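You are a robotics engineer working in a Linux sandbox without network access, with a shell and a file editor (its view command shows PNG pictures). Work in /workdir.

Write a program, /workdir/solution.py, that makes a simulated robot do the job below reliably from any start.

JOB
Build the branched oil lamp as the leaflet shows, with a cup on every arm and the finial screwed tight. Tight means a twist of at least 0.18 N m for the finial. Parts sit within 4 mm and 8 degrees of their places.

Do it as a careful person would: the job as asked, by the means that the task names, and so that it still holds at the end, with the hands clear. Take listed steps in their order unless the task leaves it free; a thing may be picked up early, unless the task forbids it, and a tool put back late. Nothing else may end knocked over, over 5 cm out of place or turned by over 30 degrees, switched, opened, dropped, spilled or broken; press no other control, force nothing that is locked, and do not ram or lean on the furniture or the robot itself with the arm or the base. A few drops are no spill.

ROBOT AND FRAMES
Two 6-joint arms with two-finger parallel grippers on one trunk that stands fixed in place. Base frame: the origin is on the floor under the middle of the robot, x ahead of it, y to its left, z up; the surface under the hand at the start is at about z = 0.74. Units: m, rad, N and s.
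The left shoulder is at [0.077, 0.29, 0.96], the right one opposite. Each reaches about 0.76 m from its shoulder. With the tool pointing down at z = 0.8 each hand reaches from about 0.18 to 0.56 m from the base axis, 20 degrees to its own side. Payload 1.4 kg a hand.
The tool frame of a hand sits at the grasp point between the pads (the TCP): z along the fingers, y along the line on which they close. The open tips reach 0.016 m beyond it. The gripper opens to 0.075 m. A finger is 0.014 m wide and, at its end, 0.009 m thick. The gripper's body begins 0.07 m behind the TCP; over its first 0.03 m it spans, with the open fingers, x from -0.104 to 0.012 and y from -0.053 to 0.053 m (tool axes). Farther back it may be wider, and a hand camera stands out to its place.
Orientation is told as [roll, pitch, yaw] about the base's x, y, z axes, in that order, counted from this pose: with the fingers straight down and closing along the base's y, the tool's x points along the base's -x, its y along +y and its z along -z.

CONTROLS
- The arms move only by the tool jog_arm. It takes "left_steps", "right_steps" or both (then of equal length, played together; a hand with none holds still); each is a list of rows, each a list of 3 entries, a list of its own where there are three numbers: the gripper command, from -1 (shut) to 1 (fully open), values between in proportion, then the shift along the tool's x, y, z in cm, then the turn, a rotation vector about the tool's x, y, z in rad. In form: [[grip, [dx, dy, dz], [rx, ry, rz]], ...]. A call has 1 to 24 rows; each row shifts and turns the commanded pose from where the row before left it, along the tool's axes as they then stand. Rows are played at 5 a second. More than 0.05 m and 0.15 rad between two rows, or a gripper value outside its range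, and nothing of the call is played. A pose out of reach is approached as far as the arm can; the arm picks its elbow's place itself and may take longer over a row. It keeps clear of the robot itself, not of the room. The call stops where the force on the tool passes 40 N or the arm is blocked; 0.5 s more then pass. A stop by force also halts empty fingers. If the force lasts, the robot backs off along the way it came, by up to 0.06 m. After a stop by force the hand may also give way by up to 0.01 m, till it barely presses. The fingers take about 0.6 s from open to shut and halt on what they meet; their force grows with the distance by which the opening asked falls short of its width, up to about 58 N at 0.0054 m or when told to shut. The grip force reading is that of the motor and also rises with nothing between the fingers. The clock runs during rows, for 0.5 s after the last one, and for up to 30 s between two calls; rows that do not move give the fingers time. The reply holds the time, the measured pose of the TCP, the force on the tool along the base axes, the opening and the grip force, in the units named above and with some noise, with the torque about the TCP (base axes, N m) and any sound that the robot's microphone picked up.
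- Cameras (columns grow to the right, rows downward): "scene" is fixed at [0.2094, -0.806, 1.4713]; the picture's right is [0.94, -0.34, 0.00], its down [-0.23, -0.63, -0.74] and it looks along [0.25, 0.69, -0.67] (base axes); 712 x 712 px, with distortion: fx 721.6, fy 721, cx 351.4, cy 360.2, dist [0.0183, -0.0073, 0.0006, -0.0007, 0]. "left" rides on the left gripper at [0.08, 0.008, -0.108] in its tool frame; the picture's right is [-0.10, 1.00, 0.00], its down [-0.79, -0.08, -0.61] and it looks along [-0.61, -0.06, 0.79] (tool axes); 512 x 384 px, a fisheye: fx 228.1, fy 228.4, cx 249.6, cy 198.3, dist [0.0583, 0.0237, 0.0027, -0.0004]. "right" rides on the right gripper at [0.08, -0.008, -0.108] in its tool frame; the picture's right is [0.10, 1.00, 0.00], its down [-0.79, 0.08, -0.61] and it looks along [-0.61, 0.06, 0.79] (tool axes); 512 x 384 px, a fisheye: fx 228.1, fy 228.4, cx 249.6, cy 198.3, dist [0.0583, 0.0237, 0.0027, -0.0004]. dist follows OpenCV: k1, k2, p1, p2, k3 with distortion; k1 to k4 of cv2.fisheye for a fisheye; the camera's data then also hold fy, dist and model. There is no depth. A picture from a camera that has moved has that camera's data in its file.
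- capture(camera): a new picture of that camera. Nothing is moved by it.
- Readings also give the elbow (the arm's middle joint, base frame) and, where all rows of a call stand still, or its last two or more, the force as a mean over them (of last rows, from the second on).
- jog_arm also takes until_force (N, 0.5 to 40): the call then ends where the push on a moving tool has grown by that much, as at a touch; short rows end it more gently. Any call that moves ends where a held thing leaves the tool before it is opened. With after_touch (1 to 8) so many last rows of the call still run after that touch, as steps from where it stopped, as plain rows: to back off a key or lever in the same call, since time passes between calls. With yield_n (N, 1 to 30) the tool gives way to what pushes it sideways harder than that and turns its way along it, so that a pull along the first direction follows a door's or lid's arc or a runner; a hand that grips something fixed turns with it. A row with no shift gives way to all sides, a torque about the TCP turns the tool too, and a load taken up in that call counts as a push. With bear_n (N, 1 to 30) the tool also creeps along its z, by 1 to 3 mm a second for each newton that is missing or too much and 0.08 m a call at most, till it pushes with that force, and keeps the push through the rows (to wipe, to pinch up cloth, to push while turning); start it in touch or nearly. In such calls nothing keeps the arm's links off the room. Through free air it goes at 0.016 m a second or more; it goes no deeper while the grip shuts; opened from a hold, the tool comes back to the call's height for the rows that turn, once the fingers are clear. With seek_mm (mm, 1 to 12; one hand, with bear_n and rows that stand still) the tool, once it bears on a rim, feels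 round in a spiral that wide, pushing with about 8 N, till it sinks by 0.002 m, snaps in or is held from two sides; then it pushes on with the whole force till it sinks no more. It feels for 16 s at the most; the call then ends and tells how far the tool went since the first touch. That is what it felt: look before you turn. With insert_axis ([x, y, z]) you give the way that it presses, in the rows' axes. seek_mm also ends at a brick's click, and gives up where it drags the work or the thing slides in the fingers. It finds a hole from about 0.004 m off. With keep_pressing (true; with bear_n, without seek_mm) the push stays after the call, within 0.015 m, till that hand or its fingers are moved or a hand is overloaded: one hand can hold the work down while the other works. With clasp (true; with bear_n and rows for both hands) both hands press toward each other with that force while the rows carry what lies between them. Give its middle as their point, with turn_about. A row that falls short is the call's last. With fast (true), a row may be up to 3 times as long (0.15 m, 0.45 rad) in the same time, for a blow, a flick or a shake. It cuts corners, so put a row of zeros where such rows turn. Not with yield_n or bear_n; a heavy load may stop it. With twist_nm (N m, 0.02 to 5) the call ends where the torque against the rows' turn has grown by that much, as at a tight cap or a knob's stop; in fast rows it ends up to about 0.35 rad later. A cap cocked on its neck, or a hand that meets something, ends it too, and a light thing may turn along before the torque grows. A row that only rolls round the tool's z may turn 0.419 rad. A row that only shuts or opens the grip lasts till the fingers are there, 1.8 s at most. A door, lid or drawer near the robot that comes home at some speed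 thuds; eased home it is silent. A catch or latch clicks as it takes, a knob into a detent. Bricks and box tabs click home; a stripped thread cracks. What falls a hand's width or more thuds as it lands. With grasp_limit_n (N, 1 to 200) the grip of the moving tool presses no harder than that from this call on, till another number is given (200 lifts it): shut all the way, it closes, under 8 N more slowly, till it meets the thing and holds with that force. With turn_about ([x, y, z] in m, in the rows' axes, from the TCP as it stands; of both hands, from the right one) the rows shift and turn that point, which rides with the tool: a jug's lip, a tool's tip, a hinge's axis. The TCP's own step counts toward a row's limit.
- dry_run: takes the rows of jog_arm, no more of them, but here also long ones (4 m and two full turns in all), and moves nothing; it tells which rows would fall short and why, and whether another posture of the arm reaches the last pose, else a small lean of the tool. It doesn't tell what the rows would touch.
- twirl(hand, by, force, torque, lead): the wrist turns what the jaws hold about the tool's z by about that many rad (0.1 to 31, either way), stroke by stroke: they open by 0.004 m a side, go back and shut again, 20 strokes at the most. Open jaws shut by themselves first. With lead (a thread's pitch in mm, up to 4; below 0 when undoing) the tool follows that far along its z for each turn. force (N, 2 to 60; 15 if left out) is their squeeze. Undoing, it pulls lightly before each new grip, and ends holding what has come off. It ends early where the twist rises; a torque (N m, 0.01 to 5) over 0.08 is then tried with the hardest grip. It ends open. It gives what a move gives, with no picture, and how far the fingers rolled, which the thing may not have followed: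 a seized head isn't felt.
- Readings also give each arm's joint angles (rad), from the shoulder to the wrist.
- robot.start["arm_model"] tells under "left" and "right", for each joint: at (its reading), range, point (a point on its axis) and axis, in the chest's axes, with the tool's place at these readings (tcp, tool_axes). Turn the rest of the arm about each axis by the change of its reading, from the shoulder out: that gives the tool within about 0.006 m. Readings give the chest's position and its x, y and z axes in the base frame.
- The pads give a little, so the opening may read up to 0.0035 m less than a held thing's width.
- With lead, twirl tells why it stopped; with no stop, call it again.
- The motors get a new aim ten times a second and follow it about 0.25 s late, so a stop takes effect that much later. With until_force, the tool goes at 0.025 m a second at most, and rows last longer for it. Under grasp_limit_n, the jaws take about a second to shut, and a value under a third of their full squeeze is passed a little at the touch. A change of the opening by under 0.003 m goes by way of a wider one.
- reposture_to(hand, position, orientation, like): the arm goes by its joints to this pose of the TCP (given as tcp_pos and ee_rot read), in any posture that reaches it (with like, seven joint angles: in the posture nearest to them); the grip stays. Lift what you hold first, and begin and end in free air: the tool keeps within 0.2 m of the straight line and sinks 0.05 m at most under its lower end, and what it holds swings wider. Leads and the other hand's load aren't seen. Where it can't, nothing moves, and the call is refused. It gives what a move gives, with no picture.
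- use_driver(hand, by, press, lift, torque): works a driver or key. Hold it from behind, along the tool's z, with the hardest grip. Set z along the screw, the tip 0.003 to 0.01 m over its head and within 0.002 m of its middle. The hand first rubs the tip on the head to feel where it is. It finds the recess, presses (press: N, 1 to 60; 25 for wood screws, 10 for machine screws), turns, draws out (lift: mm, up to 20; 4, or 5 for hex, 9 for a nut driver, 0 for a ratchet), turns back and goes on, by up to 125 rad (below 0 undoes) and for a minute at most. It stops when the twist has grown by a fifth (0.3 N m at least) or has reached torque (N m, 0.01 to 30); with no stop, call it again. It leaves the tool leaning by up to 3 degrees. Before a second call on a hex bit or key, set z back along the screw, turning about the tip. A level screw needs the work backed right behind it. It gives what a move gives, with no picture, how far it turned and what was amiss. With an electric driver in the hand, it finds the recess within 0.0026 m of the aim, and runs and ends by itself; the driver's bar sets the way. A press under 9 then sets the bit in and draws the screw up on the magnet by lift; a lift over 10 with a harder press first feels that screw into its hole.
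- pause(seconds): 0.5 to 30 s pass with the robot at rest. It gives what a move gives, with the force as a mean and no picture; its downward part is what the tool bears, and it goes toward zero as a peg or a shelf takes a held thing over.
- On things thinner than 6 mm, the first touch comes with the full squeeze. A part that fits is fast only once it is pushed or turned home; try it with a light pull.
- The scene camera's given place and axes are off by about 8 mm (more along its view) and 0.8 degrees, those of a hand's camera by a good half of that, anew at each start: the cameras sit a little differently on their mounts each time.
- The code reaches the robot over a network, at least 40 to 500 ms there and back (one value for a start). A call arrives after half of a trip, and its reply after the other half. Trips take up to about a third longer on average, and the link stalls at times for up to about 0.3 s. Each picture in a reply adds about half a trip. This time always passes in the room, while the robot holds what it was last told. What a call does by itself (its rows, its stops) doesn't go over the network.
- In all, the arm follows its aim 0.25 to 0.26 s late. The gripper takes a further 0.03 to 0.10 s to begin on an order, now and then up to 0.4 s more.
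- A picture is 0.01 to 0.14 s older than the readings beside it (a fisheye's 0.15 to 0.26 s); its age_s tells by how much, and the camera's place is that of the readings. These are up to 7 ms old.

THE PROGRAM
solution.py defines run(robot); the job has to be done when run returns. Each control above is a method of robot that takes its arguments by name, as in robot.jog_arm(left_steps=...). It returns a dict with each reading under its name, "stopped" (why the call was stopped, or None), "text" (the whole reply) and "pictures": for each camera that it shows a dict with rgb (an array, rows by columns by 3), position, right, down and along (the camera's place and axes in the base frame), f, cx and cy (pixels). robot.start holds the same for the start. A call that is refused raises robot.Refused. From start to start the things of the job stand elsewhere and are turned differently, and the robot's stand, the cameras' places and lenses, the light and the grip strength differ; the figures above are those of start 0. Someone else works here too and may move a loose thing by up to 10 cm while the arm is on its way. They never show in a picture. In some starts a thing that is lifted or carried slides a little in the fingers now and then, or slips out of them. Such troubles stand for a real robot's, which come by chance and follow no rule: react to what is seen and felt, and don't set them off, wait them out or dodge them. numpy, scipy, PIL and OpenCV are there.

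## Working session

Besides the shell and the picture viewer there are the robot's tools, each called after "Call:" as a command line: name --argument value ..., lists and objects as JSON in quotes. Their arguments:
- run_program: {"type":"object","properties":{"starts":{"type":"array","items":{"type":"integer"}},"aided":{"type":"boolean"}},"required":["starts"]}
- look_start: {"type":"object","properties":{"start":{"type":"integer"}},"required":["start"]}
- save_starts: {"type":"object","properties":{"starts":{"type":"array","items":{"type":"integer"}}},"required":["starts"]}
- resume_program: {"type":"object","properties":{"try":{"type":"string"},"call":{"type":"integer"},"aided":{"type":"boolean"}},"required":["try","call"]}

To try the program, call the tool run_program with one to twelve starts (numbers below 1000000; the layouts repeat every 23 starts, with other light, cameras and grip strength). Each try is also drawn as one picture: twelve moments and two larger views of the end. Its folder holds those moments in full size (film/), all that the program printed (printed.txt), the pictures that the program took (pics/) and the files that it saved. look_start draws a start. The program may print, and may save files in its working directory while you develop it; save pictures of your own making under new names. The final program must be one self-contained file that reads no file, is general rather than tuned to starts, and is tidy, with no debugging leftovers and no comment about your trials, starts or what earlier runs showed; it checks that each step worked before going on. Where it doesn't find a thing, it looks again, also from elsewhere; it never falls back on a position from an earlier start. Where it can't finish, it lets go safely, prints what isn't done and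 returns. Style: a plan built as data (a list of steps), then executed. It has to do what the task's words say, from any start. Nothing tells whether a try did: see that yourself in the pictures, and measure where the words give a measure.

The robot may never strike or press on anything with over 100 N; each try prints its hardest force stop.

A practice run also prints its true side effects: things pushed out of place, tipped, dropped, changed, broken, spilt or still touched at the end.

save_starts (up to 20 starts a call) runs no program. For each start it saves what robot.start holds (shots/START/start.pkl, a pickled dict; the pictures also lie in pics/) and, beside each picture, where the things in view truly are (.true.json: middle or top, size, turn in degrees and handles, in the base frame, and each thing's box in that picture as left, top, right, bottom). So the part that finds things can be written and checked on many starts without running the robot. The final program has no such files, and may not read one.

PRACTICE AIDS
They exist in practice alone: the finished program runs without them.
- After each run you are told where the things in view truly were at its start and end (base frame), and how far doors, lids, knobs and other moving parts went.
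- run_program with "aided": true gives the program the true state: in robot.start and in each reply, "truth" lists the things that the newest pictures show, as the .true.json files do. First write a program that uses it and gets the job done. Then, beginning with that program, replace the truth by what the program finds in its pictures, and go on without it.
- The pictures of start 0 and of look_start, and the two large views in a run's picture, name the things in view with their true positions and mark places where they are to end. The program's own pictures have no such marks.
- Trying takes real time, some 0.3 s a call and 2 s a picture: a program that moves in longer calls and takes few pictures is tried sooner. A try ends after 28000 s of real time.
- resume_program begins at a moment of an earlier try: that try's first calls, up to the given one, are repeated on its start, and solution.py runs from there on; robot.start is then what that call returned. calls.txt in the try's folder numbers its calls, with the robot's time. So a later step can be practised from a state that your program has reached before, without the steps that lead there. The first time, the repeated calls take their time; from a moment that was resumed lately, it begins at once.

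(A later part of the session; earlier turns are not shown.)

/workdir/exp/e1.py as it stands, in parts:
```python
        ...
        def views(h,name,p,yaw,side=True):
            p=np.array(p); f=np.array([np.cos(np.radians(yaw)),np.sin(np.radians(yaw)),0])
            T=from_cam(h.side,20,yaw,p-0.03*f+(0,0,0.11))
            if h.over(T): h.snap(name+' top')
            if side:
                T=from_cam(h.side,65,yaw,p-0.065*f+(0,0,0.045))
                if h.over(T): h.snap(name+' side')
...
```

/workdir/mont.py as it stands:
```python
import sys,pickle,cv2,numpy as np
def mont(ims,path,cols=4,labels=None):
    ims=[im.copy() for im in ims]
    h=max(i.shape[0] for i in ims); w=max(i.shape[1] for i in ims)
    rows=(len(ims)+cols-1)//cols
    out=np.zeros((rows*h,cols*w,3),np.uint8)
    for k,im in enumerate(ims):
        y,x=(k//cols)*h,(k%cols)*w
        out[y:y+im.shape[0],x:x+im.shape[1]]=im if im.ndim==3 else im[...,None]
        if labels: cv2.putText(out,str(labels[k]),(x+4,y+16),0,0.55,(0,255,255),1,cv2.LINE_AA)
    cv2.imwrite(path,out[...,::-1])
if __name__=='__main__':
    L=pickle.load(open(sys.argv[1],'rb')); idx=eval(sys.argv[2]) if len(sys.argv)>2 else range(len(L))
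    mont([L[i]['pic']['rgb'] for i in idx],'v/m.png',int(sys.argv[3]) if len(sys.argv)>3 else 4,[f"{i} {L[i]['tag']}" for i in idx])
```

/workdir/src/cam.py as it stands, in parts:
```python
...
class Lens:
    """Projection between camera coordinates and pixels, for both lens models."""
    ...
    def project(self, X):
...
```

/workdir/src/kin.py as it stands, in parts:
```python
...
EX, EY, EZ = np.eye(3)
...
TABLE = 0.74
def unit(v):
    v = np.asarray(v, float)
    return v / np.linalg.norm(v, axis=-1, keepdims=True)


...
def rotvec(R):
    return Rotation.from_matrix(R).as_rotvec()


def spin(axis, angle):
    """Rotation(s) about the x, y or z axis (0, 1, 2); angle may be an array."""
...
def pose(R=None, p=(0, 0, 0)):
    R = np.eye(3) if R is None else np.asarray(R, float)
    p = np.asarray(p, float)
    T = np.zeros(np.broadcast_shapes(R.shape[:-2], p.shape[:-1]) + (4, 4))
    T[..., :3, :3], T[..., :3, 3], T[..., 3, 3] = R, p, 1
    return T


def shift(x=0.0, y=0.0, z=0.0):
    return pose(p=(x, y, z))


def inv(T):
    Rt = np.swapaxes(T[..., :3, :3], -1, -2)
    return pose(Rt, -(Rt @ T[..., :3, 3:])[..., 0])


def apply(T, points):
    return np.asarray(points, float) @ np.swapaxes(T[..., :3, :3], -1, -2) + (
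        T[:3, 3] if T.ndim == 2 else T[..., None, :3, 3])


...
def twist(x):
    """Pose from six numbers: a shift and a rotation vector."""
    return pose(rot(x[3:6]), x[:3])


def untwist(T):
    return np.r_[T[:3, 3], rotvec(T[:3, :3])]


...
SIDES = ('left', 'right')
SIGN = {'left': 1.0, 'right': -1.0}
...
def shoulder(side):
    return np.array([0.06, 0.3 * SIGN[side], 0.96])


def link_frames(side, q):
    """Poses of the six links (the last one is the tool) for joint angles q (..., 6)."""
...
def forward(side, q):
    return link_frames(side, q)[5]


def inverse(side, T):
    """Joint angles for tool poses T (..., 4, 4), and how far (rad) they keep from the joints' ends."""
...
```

View /workdir/v/m.png

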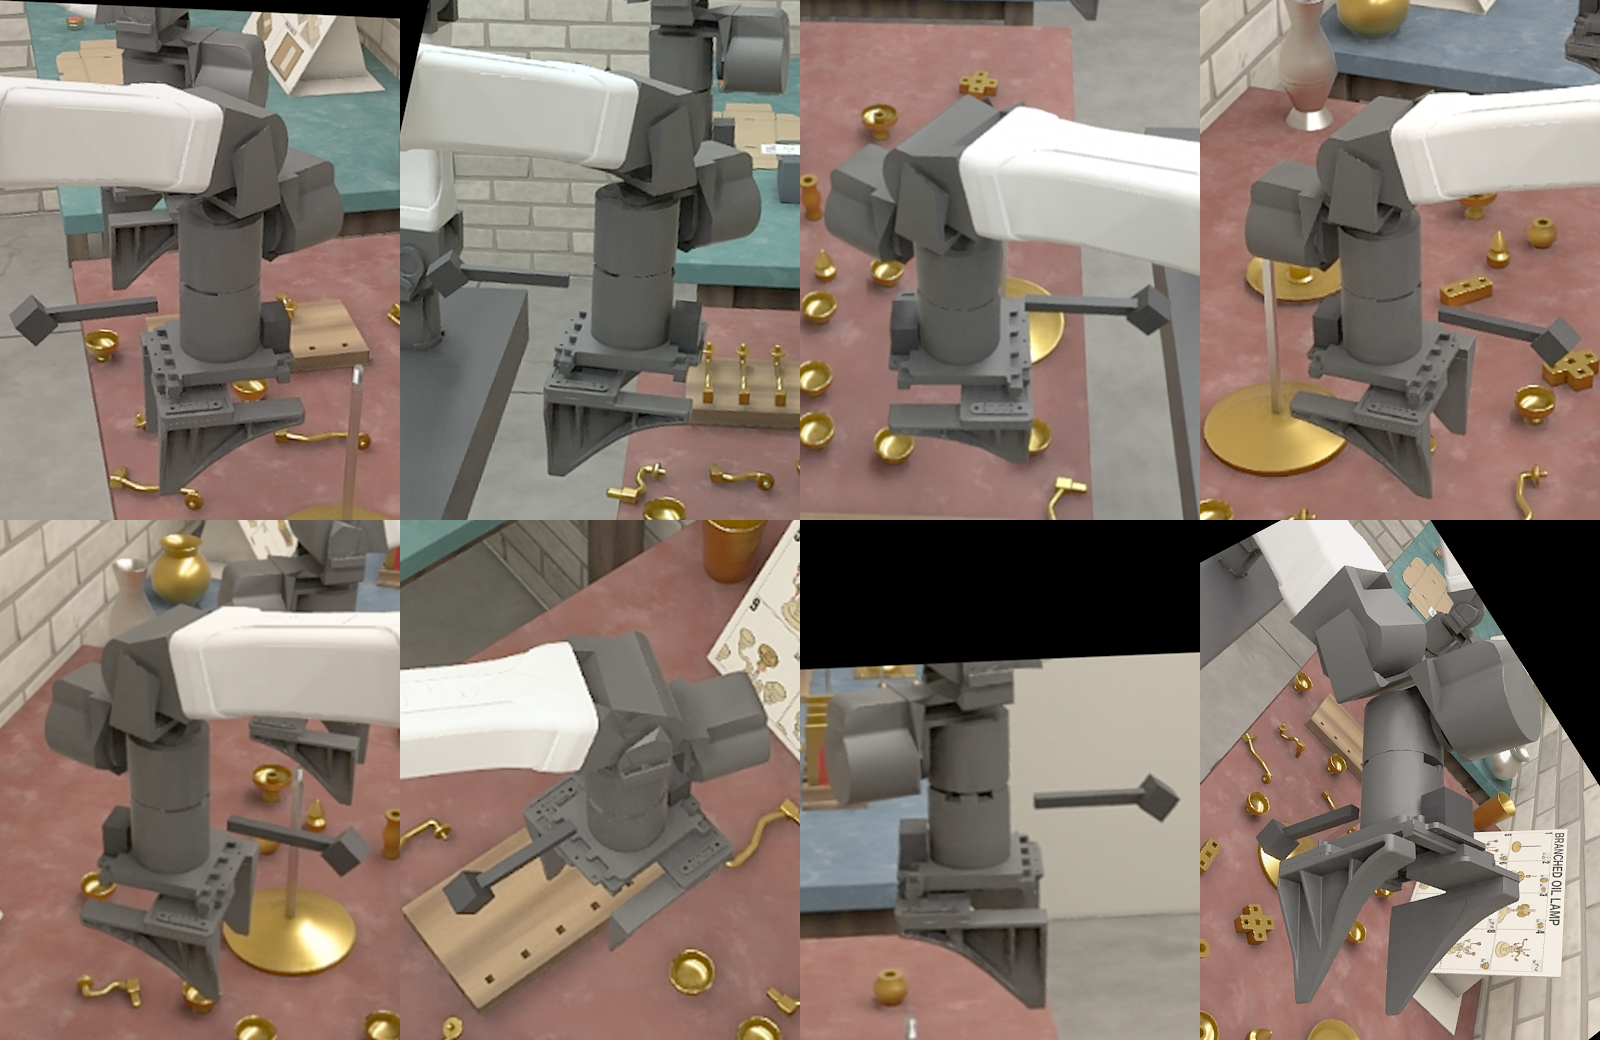

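```bash
cd /workdir; sed -i '1,3d' src/kin.py; cat > src/head.py <<'E'
import numpy as np
import cv2
from scipy import ndimage, sparse
from scipy.optimize import least_squares
from scipy.sparse.linalg import spsolve
from scipy.spatial.transform import Rotation
E
cat >> src/cam.py <<'E'


def pixel_rates(lens, X):
    """How the pixels of camera-frame points X move as the points do: (N, 2, 3)."""
    base = lens.project(X)
    return base, np.stack([(lens.project(X + 1e-6 * e) - base) * 1e6 for e in np.eye(3)], -1)


def point_rates(X):
    """How points X move under a small twist of their frame: (N, 3, 6)."""
    J = np.zeros((len(X), 3, 6))
    J[:, :, :3] = np.eye(3)
    J[:, :, 3:] = np.cross(np.eye(3)[None], X[:, None, :]).transpose(0, 2, 1)
    return J


def spread(millimetres, degrees):
    """Information matrix of a pose that is known to so many mm and degrees."""
    sigma = np.r_[np.broadcast_to(millimetres, 3) * 1e-3, np.radians(np.broadcast_to(degrees, 3))]
    return np.diag(sigma ** -2.0)


def loosened(information, millimetres, degrees):
    return np.linalg.inv(np.linalg.inv(information) + np.linalg.inv(spread(millimetres, degrees)))


class View:
    """A picture with its camera's pose and what its colours show."""

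    def __init__(self, picture, camera, side=None):
        self.lens, self.camera, self.side = Lens(picture), camera, side
        self.information = spread(15, 3)
        self.rgb = np.asarray(picture['rgb'])
        self.hidden = np.zeros(self.rgb.shape[:2], bool)
        self.tint = None
        self.marks = None

    def ratios(self, blur=0.0):
        """Log of red over green and of green over blue, counted from the table's colour."""
        rgb = self.rgb.astype(np.float32)
        light = np.log((cv2.GaussianBlur(rgb, (0, 0), blur) if blur else rgb) + 4)
        red, yellow = light[..., 0] - light[..., 1], light[..., 1] - light[..., 2]
        if self.tint is None:
            reddish = (red > 0.35) & (yellow < 0.3) & (rgb[..., 0] > 50)
            enough = reddish.sum() > 2000
            self.tint = (np.median(red[reddish]), np.median(yellow[reddish])) if enough else (0.5, 0.13)
        return red - self.tint[0], yellow - self.tint[1]

    def table(self):
        red, yellow = self.ratios(0.8)
        return (np.abs(red) < 0.15) & (np.abs(yellow) < 0.09) & (self.rgb[..., 0] > 45) & ~self.hidden

    def pixels(self, points):
        return self.lens.project(apply(inv(self.camera), points))

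    def sample(self, image, points, outside=0):
        """The image's values where the points lie in the picture."""
        uv = self.pixels(points).reshape(-1, 2)
        return sample(image, uv, outside).reshape(np.shape(points)[:-1] + image.shape[2:])


def sample(image, uv, outside=0):
    """Bilinear samples of an image at any number of pixels (N, 2)."""
    n = len(uv)
    padded = np.zeros((-(-max(n, 1) // 1024) * 1024, 2), np.float32)
    padded[:n] = uv
    out = cv2.remap(image, padded.reshape(-1, 1024, 2), None, cv2.INTER_LINEAR,
                    borderMode=cv2.BORDER_CONSTANT, borderValue=outside)
    return out.reshape((-1,) + image.shape[2:])[:n]
E
cat > src/table.py <<'E'


# ---------------------------------------------------------------- the table's mottling as a map

class TableMap:
    """A mosaic of the table top, by which a picture tells where its camera truly is."""
    CORNER, CELL, SHAPE, TILE = np.array([0.12, -0.88]), 0.001, (720, 1600), 8

    def __init__(self):
        self.total = np.zeros(self.SHAPE, np.float32)
        self.weight = np.zeros(self.SHAPE, np.float32)
        self.texture = np.zeros(self.SHAPE, np.float32)

    def points(self, cells):
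        cells = np.asarray(cells, float)
        return np.concatenate([self.CORNER + cells * self.CELL, np.full(cells.shape[:-1] + (1,), TABLE)], -1)

    def flatten(self, view, camera):
        """The picture laid on the table: the window it covers, its texture, and the worth of each cell."""
        t = self.TILE
        rows, cols = np.meshgrid(*(np.arange(n // t) * t + (t - 1) / 2 for n in self.SHAPE), indexing='ij')
        X = apply(inv(camera), self.points(np.stack([rows, cols], -1)))
        uv = view.lens.project(X).astype(np.float32)
        grain = (X * X).sum(-1) / max(camera[2, 3] - TABLE, 0.01) / view.lens.f[0]
        bare = cv2.erode(view.table().astype(np.uint8), np.ones((5, 5), np.uint8))
        i, j = np.nonzero(cv2.remap(bare, uv, None, cv2.INTER_NEAREST) * (grain < 0.0035))
        if len(i) < 20:
            return None
        box = np.s_[max(i.min() - 2, 0):i.max() + 3, max(j.min() - 2, 0):j.max() + 3]
        window = tuple(slice(b.start * t, b.start * t + n * t) for b, n in zip(box, grain[box].shape))
        uv = cv2.resize(uv[box], None, fx=t, fy=t, interpolation=cv2.INTER_LINEAR)
        grain = cv2.resize(grain[box].astype(np.float32), None, fx=t, fy=t)
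        shade = cv2.GaussianBlur(np.log(view.rgb[..., 1:].sum(-1, dtype=np.float32) + 8), (0, 0), 0.6)
        shade = cv2.remap(shade, uv, None, cv2.INTER_LINEAR)
        seen = cv2.remap(bare, uv, None, cv2.INTER_NEAREST) * (grain < 0.0035).astype(np.uint8)
        seen = cv2.erode(seen, np.ones((5, 5), np.uint8)).astype(np.float32)
        fine, coarse = (cv2.GaussianBlur(shade * seen, (0, 0), s) / (cv2.GaussianBlur(seen, (0, 0), s) + 1e-4)
                        for s in (1.3, 5.0))
        return window, np.clip(fine - coarse, -0.08, 0.08) * seen, seen / (grain * 1000 + 1) ** 4

    def add(self, view):
        flat = self.flatten(view, view.camera)
        if flat:
            window, texture, worth = flat
            self.total[window] += texture * worth
            self.weight[window] += worth
            self.texture[window] = self.total[window] / (self.weight[window] + 1e-9)

    def match(self, view, camera, half, reach, step, likeness=0.5, most=260):
        """Patches of the mosaic found again in the picture: their cells and their pixels."""
        flat = self.flatten(view, camera)
        if not flat:
            return np.zeros((0, 2), int), np.zeros((0, 2))
        window, texture, worth = flat
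        known, corner, rim = self.texture[window], np.array([w.start for w in window]), half + reach
        shared = cv2.blur(((worth > 0) & (self.weight[window] > 0)).astype(np.float32), (2 * half + 1,) * 2)
        first = -corner % step
        cells = np.argwhere(shared[first[0]::step, first[1]::step] > 0.55) * step + first
        cells = cells[::1 + len(cells) // most]
        texture, known = np.pad(texture, rim), np.pad(known, rim)
        found = []
        for i, j in cells:
            patch = known[i + reach:i + rim + half + 1, j + reach:j + rim + half + 1]
            c = cv2.matchTemplate(texture[i:i + 2 * rim + 1, j:j + 2 * rim + 1], patch, cv2.TM_CCORR_NORMED)
            _, top, _, (b, a) = cv2.minMaxLoc(c)
            if top > likeness and 0 < a < 2 * reach and 0 < b < 2 * reach:
                da = (c[a - 1, b] - c[a + 1, b]) / (2 * (c[a - 1, b] + c[a + 1, b]) - 4 * top - 1e-9)
                db = (c[a, b - 1] - c[a, b + 1]) / (2 * (c[a, b - 1] + c[a, b + 1]) - 4 * top - 1e-9)
                found.append((i, j, i + a + da - reach, j + b + db - reach))
        found = np.reshape(found, (-1, 4)) + np.tile(corner, 2)
        return found[:, :2].round().astype(int), view.lens.project(apply(inv(camera), self.points(found[:, 2:])))

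    def locate(self, view, wide=False):
        """Corrects the view's camera pose by the mosaic; tells whether that worked."""
        stages = ((24, 48, 32, 6.0), (20, 12, 24, 1.5)) if wide else ((18, 9, 20, 1.5),)
        camera = view.camera
        for half, reach, step, slack in stages + ((14, 3, 16, 0.4),):
            cells, uv = self.match(view, camera, half, reach, step)
            if len(cells) < 10:
                return False
            for scale in (4 * slack, 2 * slack, slack, slack, slack):
                X = apply(inv(camera), self.points(cells))
                at, rates = pixel_rates(view.lens, X)
                J, miss = -rates @ point_rates(X), at - uv
                weight = 1 / (1 + (miss ** 2).sum(1) / scale ** 2) ** 2 / 0.5 ** 2
                H = np.einsum('n,nia,nib->ab', weight, J, J) + view.information
                pull = np.einsum('n,nia,ni->a', weight, J, miss) + view.information @ untwist(inv(view.camera) @ camera)
                camera = camera @ twist(-np.linalg.solve(H, pull))
        good = np.linalg.norm(miss, axis=1) < 0.8
        if good.sum() < max(10, 0.4 * len(good)):
            return False
        view.camera, view.information, view.marks = camera, loosened(H, 0.15, 0.03), (cells[good], uv[good])
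        return True

    def adjust(self, views):
        """Bundle adjustment of the views' cameras and of the table's patches that they share."""
        matches = [self.match(v, v.camera, 14, 4, 24, likeness=0.6, most=10000) for v in views]
        owner = np.concatenate([np.full(len(cells), k) for k, (cells, _) in enumerate(matches)])
        uv = np.vstack([m[1] for m in matches])
        cells, patch = np.unique(np.vstack([m[0] for m in matches]), axis=0, return_inverse=True)
        patch, points, n = patch.ravel(), self.points(cells), len(views)
        cameras = np.array([v.camera for v in views])
        columns = np.c_[owner[:, None] * 6 + np.arange(6), 6 * n + patch[:, None] * 2 + np.arange(2)]
        for scale in (1.0, 1.0, 0.5, 0.3, 0.3, 0.3):
            back = inv(cameras)[owner]
            X = np.einsum('nij,nj->ni', back[:, :3, :3], points[patch]) + back[:, :3, 3]
            at, rates = pixel_rates(views[0].lens, X)
            weight = 1 / np.sqrt(1 + ((at - uv) ** 2).sum(1) / scale ** 2)
            J = np.concatenate([-rates @ point_rates(X), (rates @ back[:, :3, :3])[..., :2]], -1)
            J = sparse.csr_matrix(((J * weight[:, None, None]).ravel(),
                                   (np.repeat(np.arange(2 * len(X)), 8), np.repeat(columns, 2, 0).ravel())),
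                                  shape=(2 * len(X), 6 * n + 2 * len(points)))
            step = -spsolve((J.T @ J + 30 * sparse.eye(J.shape[1])).tocsc(), J.T @ ((at - uv) * weight[:, None]).ravel())
            cameras = cameras @ np.array([twist(x) for x in step[:6 * n].reshape(n, 6)])
            points[:, :2] += step[6 * n:].reshape(-1, 2)
        for view, camera in zip(views, cameras):
            view.camera = camera


# ---------------------------------------------------------------- where the hand truly is

MOUNT = {'left': twist(np.array([0.0801, 0.0078, -0.1075, -0.4972, -0.5468, 1.6012])),
         'right': twist(np.array([0.0799, -0.0082, -0.1078, -0.5345, -0.4838, 1.4146]))}
LINK_MASSES = ((1, 1.2, (0, 0, 0.13)), (2, 1.0, (0.12, 0, 0.05)), (3, 0.45, (0.04, 0, -0.06)),
               (4, 0.4, (0, 0, -0.03)), (5, 0.7, (-0.044, 0, -0.09)))


def gravity_torques(side, q):
    frames, s = link_frames(side, q), SIGN[side]
    axes = [-s * frames[0][..., :3, 2]] + [f[..., :3, 1] for f in frames[1:4]] + [s * frames[4][..., :3, 0]]
    torque = np.zeros(np.shape(q))
    for link, mass, centre in LINK_MASSES:
        at = frames[link][..., :3, :3] @ np.array(centre, float) + frames[link][..., :3, 3]
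        for j in range(1, min(link, 4) + 1):
            arm = at - frames[j][..., :3, 3]
            torque[..., j] += 9.81 * mass * (arm[..., 0] * axes[j][..., 1] - arm[..., 1] * axes[j][..., 0])
    return torque


class Linkage:
    """The true pose of a hand and its camera, from the motors' readings.

    Its numbers: the joints' offsets, the lean of the arm's base, the camera's seat, and each joint's
    sag under weight, play under weight and play against the way it last turned."""
    DEG, MM = np.radians(1), 0.001
    USUAL = np.r_[np.zeros(18), np.array([0, .04, .02, .2, .03, 0, 0, 0, 0, .2, .13, 0, -.11, -.01, -.01, -.02, -.04, -.03]) * DEG]
    DOUBT = np.r_[np.array([.5, 1, 1, 1.5, 1.5, 1.5]) * DEG, [3 * MM] * 3, np.array([.7, 1.2, .3]) * DEG,
                  [4 * MM] * 3, [.6 * DEG] * 3,
                  np.array([.001, .03, .05, .08, .06, .001, .001, .001, .001, .1, .07, .001, .04, .02, .02, .03, .03, .02]) * DEG]

    def __init__(self, side):
        self.side, self.numbers, self.sightings = side, self.USUAL.copy(), []

    def base(self, x):
        return shift(*shoulder(self.side)) @ twist(x[6:12]) @ shift(*-shoulder(self.side))

    def bend(self, q, way, x, torque=None):
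        torque = gravity_torques(self.side, q) if torque is None else torque
        return x[:6] + x[18:24] * torque + x[24:30] * np.tanh(torque / 0.15) + x[30:] * way

    def tool(self, q, way):
        x = self.numbers
        return self.base(x) @ forward(self.side, q + self.bend(q, way, x))

    def joints(self, tool, way=0.0):
        """The readings at which the hand truly stands at this pose, and their room."""
        x = self.numbers
        q, room = inverse(self.side, inv(self.base(x)) @ tool)
        return q - self.bend(q, way, x), room

    @property
    def mount(self):
        return MOUNT[self.side] @ twist(self.numbers[12:18])

    def misfit(self, x, cameras, q, way, torque):
        """How the cameras of the sightings differ from the model's, in units of its usual error."""
        model = self.base(x) @ forward(self.side, q + self.bend(q, way, x, torque)) @ MOUNT[self.side] @ twist(x[12:18])
        turn = Rotation.from_matrix(cameras[:, :3, :3] @ np.swapaxes(model[:, :3, :3], 1, 2)).as_rotvec()
        return np.c_[(cameras[:, :3, 3] - model[:, :3, 3]) / 0.0005, turn / 0.0015].ravel()

    def record(self):
        cameras = np.array([v.camera for v in self.sightings])
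        q, way = np.array([v.q for v in self.sightings]), np.array([v.way for v in self.sightings])
        return cameras, q, way, gravity_torques(self.side, q)

    def refit(self):
        record = self.record()
        start = (self.numbers - self.USUAL) / self.DOUBT
        fit = least_squares(lambda y: np.r_[self.misfit(self.USUAL + y * self.DOUBT, *record), y], start,
                            loss='soft_l1', f_scale=2.0, max_nfev=6)
        self.numbers = self.USUAL + fit.x * self.DOUBT


def calibrate(linkages):
    """Fits both linkages to their sightings, and shifts, turns and scales the sightings to suit."""
    records, middle = [k.record() for k in linkages], np.array([0.45, 0, TABLE])

    def regauged(cameras, g):
        out = cameras.copy()
        out[:, :3, 3] = (out[:, :3, 3] - middle) * (1 + 0.03 * g[3])
        return pose(spin(2, 0.05 * g[2]), middle + [0.03 * g[0], 0.03 * g[1], 0]) @ out

    def misfit(y):
        return np.concatenate([k.misfit(k.USUAL + x * k.DOUBT, regauged(r[0], y), *r[1:])
                               for k, r, x in zip(linkages, records, y[4:].reshape(2, -1))] + [y])

    y = least_squares(misfit, np.zeros(4 + 2 * len(Linkage.USUAL)), loss='soft_l1', f_scale=2.0, max_nfev=25).x
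    for k, r, x in zip(linkages, records, y[4:].reshape(2, -1)):
        k.numbers = k.USUAL + x * k.DOUBT
        for view, camera in zip(k.sightings, regauged(r[0], y)):
            view.camera = camera
E
cat > dev.py <<'E'
import sys,pickle,json,time,os
sys.path.insert(0,'/workdir')
for f in os.environ.get('MODS','head kin cam table').split():
    exec(compile(open(f'/workdir/src/{f}.py').read(),f'/workdir/src/{f}.py','exec'))
from mont import mont
np.set_printoptions(precision=4,suppress=True,linewidth=170)
U=np.array([1000]*3+[57.3]*3)
E
cat > study6.py <<'E'
exec(open('/workdir/dev.py').read())
def load(path):
    L=pickle.load(open(path,'rb')); V=[]; last={}
    for l in L:
        if l['cam']=='scene': continue
        s=l['side']; q=inverse(s,l['T'])[0]; v=View(l['pic'],l['T']@MOUNT[s],s); v.q=q
        v.way=np.clip((q-last.get(s,q))/0.004,-1,1); last[s]=q; v.l=l; V.append(v)
    return V
def boot(S,K):
    M=TableMap(); M.add(S[0]); done=[S[0]]
    for _ in range(2):
        for v in S:
            if v not in done and M.locate(v,wide=True): M.add(v); done.append(v)
    for rnd in range(2):
        M.adjust(done)
        for s in SIDES: K[s].sightings=[v for v in done if v.side==s]
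        calibrate([K[s] for s in SIDES]); M=TableMap()
        for v in done: M.add(v)
    return M,done
if __name__=='__main__':
    s=sys.argv[1]; V=load(f'runs/005_start{s}/log.pkl'); K={s:Linkage(s) for s in SIDES}
    S=[]
    for side in SIDES:
        c=[v for v in V if v.side==side and v.l['tag']=='rand']; c.sort(key=lambda v:-v.table().sum()*(v.camera[2,3]-TABLE)**2); S+=c[:11]
    t0=time.time(); M,done=boot(S,K); print('boot',time.time()-t0,len(done))
    for side in SIDES: print(K[side].numbers[:6]*57.3,K[side].numbers[6:12]*U,K[side].numbers[12:18]*U)
    E=[];t0=time.time();bad=0
    for v in V:
        if v in S: continue
        k=K[v.side]; v.camera=C=k.tool(v.q,v.way)@k.mount; v.information=spread(2,0.4)
        if M.locate(v): 
            E.append(np.r_[v.camera[:3,3]-C[:3,3],rotvec(v.camera[:3,:3]@C[:3,:3].T)]*U); k.sightings.append(v)
            if len(k.sightings)%5==0: k.refit()
        else: bad+=1
    print('per view',(time.time()-t0)/len(E),'failed',bad,'of',len(E),'\nrms',np.sqrt(np.mean(np.square(E),0)),'max',np.abs(E).max(0))
    for side in SIDES: print(K[side].numbers[:6]*57.3,K[side].numbers[6:12]*U,K[side].numbers[12:18]*U,'\n   ',K[side].numbers[18:]*57.3)
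    pickle.dump([(v.l,v.camera,v.marks is not None,v.camera@inv(K[v.side].mount)) for v in V],open(f'v/reg{s}.pkl','wb'))
E
export OMP_NUM_THREADS=1; python3 study6.py 0 > /tmp/o0.txt & python3 study6.py 5; wait; cat /tmp/o0.txt; python3 study6.py 16
```

```text
boot 42.92757201194763 22
[ 0.1615  0.2362  0.7193 -0.5388  1.2427 -2.1968] [ 0.2351 -1.5058 -1.3979 -0.3106 -1.1605 -0.0581] [ 0.3352 -1.0429  1.1772 -0.2341 -0.2616  0.1406]
[ 0.1978  0.8211 -1.0327 -0.0002 -0.3239 -2.0371] [-0.2381  1.5021 -4.9207 -0.4357 -0.7033  0.07  ] [ 2.1748 -2.8748 -6.3594 -0.2065  0.8329  0.0692]
per view 0.6767734007888966 failed 9 of 89 
rms [0.8157 0.9165 0.6269 0.164  0.1633 0.1335] max [3.5901 4.6394 1.6985 0.5851 1.0509 0.4634]
[ 0.1641 -0.0688  0.9312 -0.6902  1.1836 -2.1574] [ 1.1774 -1.5247 -1.594  -0.2212 -1.0424 -0.0588] [ 0.2726 -0.4444  0.4358 -0.1792 -0.2383  0.1577] 
    [-0.      0.0509  0.0208  0.2888  0.0848 -0.     -0.     -0.      0.      0.2027  0.2216  0.     -0.1164 -0.0056 -0.0071 -0.0397 -0.0314 -0.0199]
[ 0.002  -0.1255  0.2406  0.0918 -0.4962 -2.337 ] [ 0.2448  3.3107 -3.5242 -0.2482 -0.7319  0.0005] [ 1.5237 -2.5037 -3.3392 -0.1982  0.6538 -0.0132] 
    [-0.      0.0611 -0.0178  0.1504  0.026  -0.     -0.      0.0001  0.      0.1918  0.0475  0.     -0.1104 -0.0087 -0.0186 -0.0431 -0.0377 -0.0504]
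boot 51.5369439125061 22
[ 0.1833  0.1851  0.0754 -0.0655  0.8459 -0.9243] [-0.4747  0.1967 -2.2743 -0.0751 -0.7662 -0.0653] [ 0.3539 -5.1303 -0.7205  0.045  -0.1568  0.0283]
[ 0.0456  0.7901 -0.1441  0.4549 -0.1474  1.1492] [ 0.4761 -0.1967 -2.0353 -0.0718 -1.396   0.0163] [ 3.4197  4.1639 -4.8535 -0.3966  0.2022  0.179 ]
per view 0.87590178908134 failed 0 of 98 
rms [0.3912 0.5677 0.3395 0.0704 0.0615 0.0833] max [1.2887 1.5925 1.0051 0.2333 0.1765 0.2695]
[ 0.1418  0.114   0.2941 -0.2552  0.8233 -0.9797] [-0.2592 -0.306  -1.9432 -0.0801 -0.8762 -0.0508] [ 0.4194 -5.214  -0.8457  0.0264 -0.1442  0.0432] 
    [ 0.      0.0439  0.0297  0.1556  0.0399 -0.      0.      0.      0.      0.189   0.1281  0.     -0.099  -0.0221 -0.0085 -0.0186 -0.0488 -0.0357]
[ 0.0328  0.7338  0.2161  0.3285 -0.1078  1.1303] [ 1.2526 -0.0603 -2.3951 -0.0404 -1.4028  0.0118] [ 3.3223  4.5658 -5.6313 -0.4046  0.2186  0.1932] 
    [ 0.      0.0384  0.0069  0.2714  0.044  -0.     -0.      0.      0.      0.1596  0.1474  0.     -0.1081 -0.0141 -0.008  -0.0152 -0.0349 -0.0287]
boot 46.29455518722534 20
[ 0.6208  0.2986 -0.0952  2.6866  1.5181  0.1807] [-3.4873  2.7623 -1.7735 -0.1533 -0.7284 -0.2003] [ 3.129  -0.7562 -1.222  -0.5997  0.0442 -0.1876]
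[-0.374   0.5541  0.0265  5.3724 -1.4634  1.8837] [ 3.5    -2.7736 -2.7767 -0.7622 -0.88   -0.1297] [ 7.2926  2.7698  2.6849  0.2266 -0.3794 -0.3097]
per view 0.8006534795371854 failed 0 of 98 
rms [0.697  0.6513 0.6667 0.0849 0.1221 0.1114] max [3.4444 1.9048 3.7529 0.2426 0.7384 0.3993]
[ 0.5562  0.2739 -0.2037  2.858   1.5158  0.131 ] [-3.7527  2.3281 -2.621  -0.1361 -0.6843 -0.1831] [ 3.3134 -0.6982 -1.2498 -0.5674  0.0585 -0.1751] 
    [ 0.      0.0386  0.0061  0.2974  0.0436 -0.      0.      0.     -0.      0.1459  0.1558 -0.     -0.0756 -0.0247 -0.0011 -0.0127 -0.0144 -0.0315]
[-0.3769  0.7285  0.2266  5.2027 -1.3738  1.8803] [ 3.8659 -2.2865 -2.3169 -0.7254 -0.8429 -0.1305] [ 6.7365  2.4238  2.2387  0.1456 -0.3299 -0.2559] 
    [-0.      0.0347 -0.0224  0.3022  0.0309  0.     -0.      0.      0.      0.0839  0.1493  0.     -0.1115 -0.0224  0.0076 -0.0178 -0.0132 -0.0403]
```

```bash
cd /workdir; sed -i 's/np.array(\[.5, 1, 1, 1.5, 1.5, 1.5\])/np.array([.5, .7, .7, 3, 1.5, 1.5])/' src/table.py; export OMP_NUM_THREADS=1; python3 -m cProfile -s tottime study6.py 0 | head -40 | tail -28 | cut -c1-150; lscpu | grep -i "model name\|flags" | cut -c1-300
```

```text
   ncalls  tottime  percall  cumtime  percall filename:lineno(function)
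    54835  106.463    0.002  106.463    0.002 {matchTemplate}
     2304    4.447    0.002    4.447    0.002 {GaussianBlur}
      303    3.573    0.012  121.957    0.402 table.py:49(match)
        1    2.428    2.428    2.428    2.428 {built-in method _pickle.dump}
    41839    2.357    0.000    2.357    0.000 {method 'reduce' of 'numpy.ufunc' objects}
      459    1.366    0.003    2.878    0.006 cam.py:98(ratios)
      369    1.276    0.003   12.515    0.034 table.py:18(flatten)
    54835    1.167    0.000    1.167    0.000 {minMaxLoc}
     1107    1.051    0.001    1.051    0.001 {remap}
     7583    0.868    0.000    5.609    0.001 table.py:175(misfit)
    17043    0.838    0.000    0.838    0.000 {Rodrigues}
     1107    0.789    0.001    4.058    0.004 table.py:37(<genexpr>)
    94740    0.617    0.000    1.551    0.000 kin.py:40(pose)
       12    0.569    0.047    0.569    0.047 {built-in method scipy.sparse.linalg._dsolve._superlu.gssv}
      738    0.541    0.001    0.541    0.001 {resize}
    22043    0.524    0.000    0.524    0.000 {method 'astype' of 'numpy.ndarray' objects}
     5900    0.446    0.000    0.558    0.000 cam.py:16(project)
     7803    0.410    0.000    1.609    0.000 kin.py:102(link_frames)
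    51258    0.405    0.000    0.462    0.000 kin.py:28(spin)
     8976    0.396    0.000    0.756    0.000 numeric.py:2373(isclose)
      459    0.361    0.001    3.239    0.007 cam.py:109(table)
      303    0.289    0.001    0.289    0.001 {blur}
       66    0.273    0.004    2.948    0.045 table.py:41(add)
    12584    0.264    0.000    0.350    0.000 _index_tricks_impl.py:344(__getitem__)
    95109    0.259    0.000    0.282    0.000 _stride_tricks_impl.py:413(_broadcast_shape)
     1967    0.214    0.000    0.222    0.000 kin.py:57(apply)bash: lscpu: command not found
```

```bash
cd /workdir; python3 - <<'E'
s=open('src/table.py').read()
a=s.index("        texture, known = np.pad(texture, rim)"); b=s.index("        return found[:, :2].round()")
s=s[:a]+'''        if not len(cells):
            return cells, np.zeros((0, 2))
        side, span = 2 * half + 1, 2 * reach + 1
        size, n = (fft.next_fast_len(2 * rim + 1, True),) * 2, np.arange(len(cells))
        energy = cv2.boxFilter(texture * texture, -1, (side, side), normalize=False, borderType=cv2.BORDER_CONSTANT)
        patch, area, energy = (sliding_window_view(np.pad(image, r), (2 * r + 1,) * 2)[cells[:, 0], cells[:, 1]]
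                               for image, r in ((known, half), (texture, rim), (energy, reach)))
        c = fft.irfft2(fft.rfft2(area, size) * np.conj(fft.rfft2(patch, size)), size)[:, :span, :span]
        c /= np.sqrt(np.maximum(energy, 1e-3) * (patch * patch).sum((1, 2), keepdims=True) + 1e-9)
        peak = np.stack(np.unravel_index(c.reshape(len(c), -1).argmax(1), (span, span)), -1)
        a, b = np.clip(peak, 1, span - 2).T
        top = c[n, a, b]
        fraction = [(lo - hi) / (2 * (lo + hi) - 4 * top - 1e-9)
                    for lo, hi in ((c[n, a - 1, b], c[n, a + 1, b]), (c[n, a, b - 1], c[n, a, b + 1]))]
        good = (top > likeness) & (peak[:, 0] == a) & (peak[:, 1] == b)
        found = self.points((cells + corner + peak - reach + np.transpose(fraction))[good])
        return cells[good] + corner, view.lens.project(apply(inv(camera), found))
'''+s[s.index("\n    def locate"):]
open('src/table.py','w').write(s)
E
cat > src/head.py <<'E'
import numpy as np
import cv2
from numpy.lib.stride_tricks import sliding_window_view
from scipy import fft, ndimage, sparse
from scipy.optimize import least_squares
from scipy.sparse.linalg import spsolve
from scipy.spatial.transform import Rotation
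E
export OMP_NUM_THREADS=1; python3 study6.py 0 > /tmp/o0.txt & python3 study6.py 5 | grep -A1 "boot\|per"; wait; grep -A1 "boot\|per" /tmp/o0.txt; python3 study6.py 16 | grep -A1 "boot\|per"
```

```text
boot 12.315674781799316 22
[ 0.1778  0.2487  0.658  -0.5216  1.2427 -2.182 ] [ 0.2825 -1.492  -1.4999 -0.3013 -1.1603 -0.0637] [ 0.3861 -1.0768  1.1475 -0.2375 -0.2677  0.1312]
--
per view 0.09890022974335745 failed 9 of 89 
rms [0.7847 0.9033 0.6452 0.1618 0.1596 0.1348] max [3.4564 4.528  1.6841 0.5722 1.0265 0.4755]
boot 13.160057783126831 22
[ 0.1857  0.1634  0.0876 -0.0795  0.848  -0.9219] [-0.479   0.1769 -2.1839 -0.0707 -0.76   -0.0662] [ 0.3742 -5.1542 -0.682   0.0447 -0.1589  0.0251]
--
per view 0.11178062156755098 failed 0 of 98 
rms [0.395  0.5477 0.3537 0.0703 0.0631 0.083 ] max [1.3239 1.6183 1.0117 0.2338 0.1726 0.2718]
boot 11.885823249816895 21
[ 0.6119  0.2588 -0.0883  2.723   1.51    0.1731] [-3.566   2.5424 -1.7251 -0.1446 -0.7104 -0.198 ] [ 3.1565 -0.7805 -1.2163 -0.6037  0.0432 -0.1883]
--
per view 0.10187315940856934 failed 0 of 98 
rms [0.6535 0.6588 0.6534 0.0817 0.1195 0.1077] max [3.274  1.8354 3.73   0.2106 0.7386 0.39  ]
```

```bash
cd /workdir
cat > /tmp/t.py <<'E'
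exec(open('/workdir/study6.py').read().split("if __name__")[0])
R=pickle.load(open('v/reg0.pkl','rb')); V=load('runs/005_start0/log.pkl'); K={s:Linkage(s) for s in SIDES}; M=TableMap()
for v,(l,C,ok,T) in zip(V,R): v.camera=C; M.add(v); K[v.side].sightings.append(v)
for k in K.values(): k.refit(); k.refit()
for v in load('runs/004_start0/log.pkl'):
    k=K[v.side]; v.camera=C=k.tool(v.q,v.way)@k.mount; v.information=spread(1,0.2); ok=M.locate(v); print(v.l['tag'],ok,untwist(inv(C)@v.camera)*U)
    R.append((v.l,v.camera,ok,v.camera@inv(k.mount)))
pickle.dump(R,open('v/reg0b.pkl','wb'))
E
python3 /tmp/t.py | head -12
cat > crops.py <<'E'
def views_of(s):
    V=[]
    for l,C,ok,T in pickle.load(open(f'v/reg{s}.pkl','rb')):
        if ok: v=View(l['pic'],C,l['side']); v.l=l; v.tool=T; v.width=l['width']; V.append(v)
    return V
def rect(v,c,half,px=400,up=EZ):
    z=unit(c-v.camera[:3,3]); y=-unit(up-z*(z@up)); x=np.cross(y,z)
    u,w=np.meshgrid(*[(np.arange(px)-px/2+.5)*2*half/px]*2)
    uv=v.pixels(c+u[...,None]*x+w[...,None]*y).astype(np.float32)
    im=cv2.remap(v.rgb,uv,None,cv2.INTER_CUBIC)
    def to(P):
        d=P-v.camera[:3,3]; d=d*(np.linalg.norm(c-v.camera[:3,3])/(d@z))[...,None]
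        return np.stack([d@x,d@y],-1)*px/2/half+px/2-.5
    return im,to,np.degrees(np.arcsin(-z[2]))
def best(V,c,r,n,elev=(0,90)):
    out=[]
    for v in V:
        d=c-v.camera[:3,3]; D=np.linalg.norm(d); uv=v.pixels(c[None])[0]; rp=r/D*228; e=np.degrees(np.arcsin(-d[2]/D))
        if not(rp<uv[0]<512-rp and rp<uv[1] and elev[0]<e<elev[1]) or np.hypot(*(uv-[250,198]))>280-rp: continue
        if uv[1]+rp>175+max(0,abs(uv[0]-250)-70)*1.0 : continue
        out.append((D,id(v),v))
    return [v for _,_,v in sorted(out)[:n]]
E
cat > /tmp/t.py <<'E'
exec(open('/workdir/dev.py').read()); exec(open('crops.py').read())
V=views_of('0b'); ims=[];lab=[]
for name,c,r in (('bowl',(0.506,-0.399,0.758),.035),('finial',(0.585,-0.345,0.758),.025),('short',(0.441,-0.484,0.755),.025),('tall',(0.416,-0.326,0.77),.035),('cup',(0.377,-0.016,0.754),.025),('dish',(0.699,-0.294,0.751),.065),('foot',(0.49,-0.04,0.76),.08),('arm',(0.521,0.146,0.747),.055)):
    c=np.array(c)
    for el in ((0,30),(35,90)):
        for v in best(V,c,r*.8,1,el):
            im,to,e=rect(v,c,r*1.2); ims.append(im); lab.append('%s el%d %.1fpx/mm'%(name,e,0.2/r/1.2))
mont(ims,'v/m.png',4,lab)
E
python3 /tmp/t.py
```

```text
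over True [ 0.4847  0.0594  0.4563  0.0351 -0.0136 -0.0288]
tall top True [-0.092   0.3633 -0.2033  0.0998  0.0032 -0.0111]
tall side True [-0.3336  0.5622  0.2772 -0.094  -0.1325  0.0109]
short top True [-1.2453  0.1493 -0.3802  0.0318 -0.2325  0.0452]
short side True [-0.2245  0.7126  0.3315 -0.0769 -0.0089 -0.0932]
bowl top True [ 0.1241 -0.2447  0.0991  0.1089  0.0226  0.0533]
bowl side True [-0.2439  0.9945  0.1641  0.1078 -0.0912  0.019 ]
finial side True [-0.605   1.0651  0.2458 -0.0677 -0.0423  0.0131]
dish side True [-0.3465  0.243   0.2272  0.0475 -0.1287 -0.0413]
cross top True [ 0.5831  0.3611 -0.7814  0.034   0.111  -0.0586]
straight top True [-0.9541  0.8338 -0.4048  0.0734 -0.0042 -0.0499]
rodtop True [ 0.175   0.5008  0.6621 -0.1276 -0.0551 -0.0958]
```

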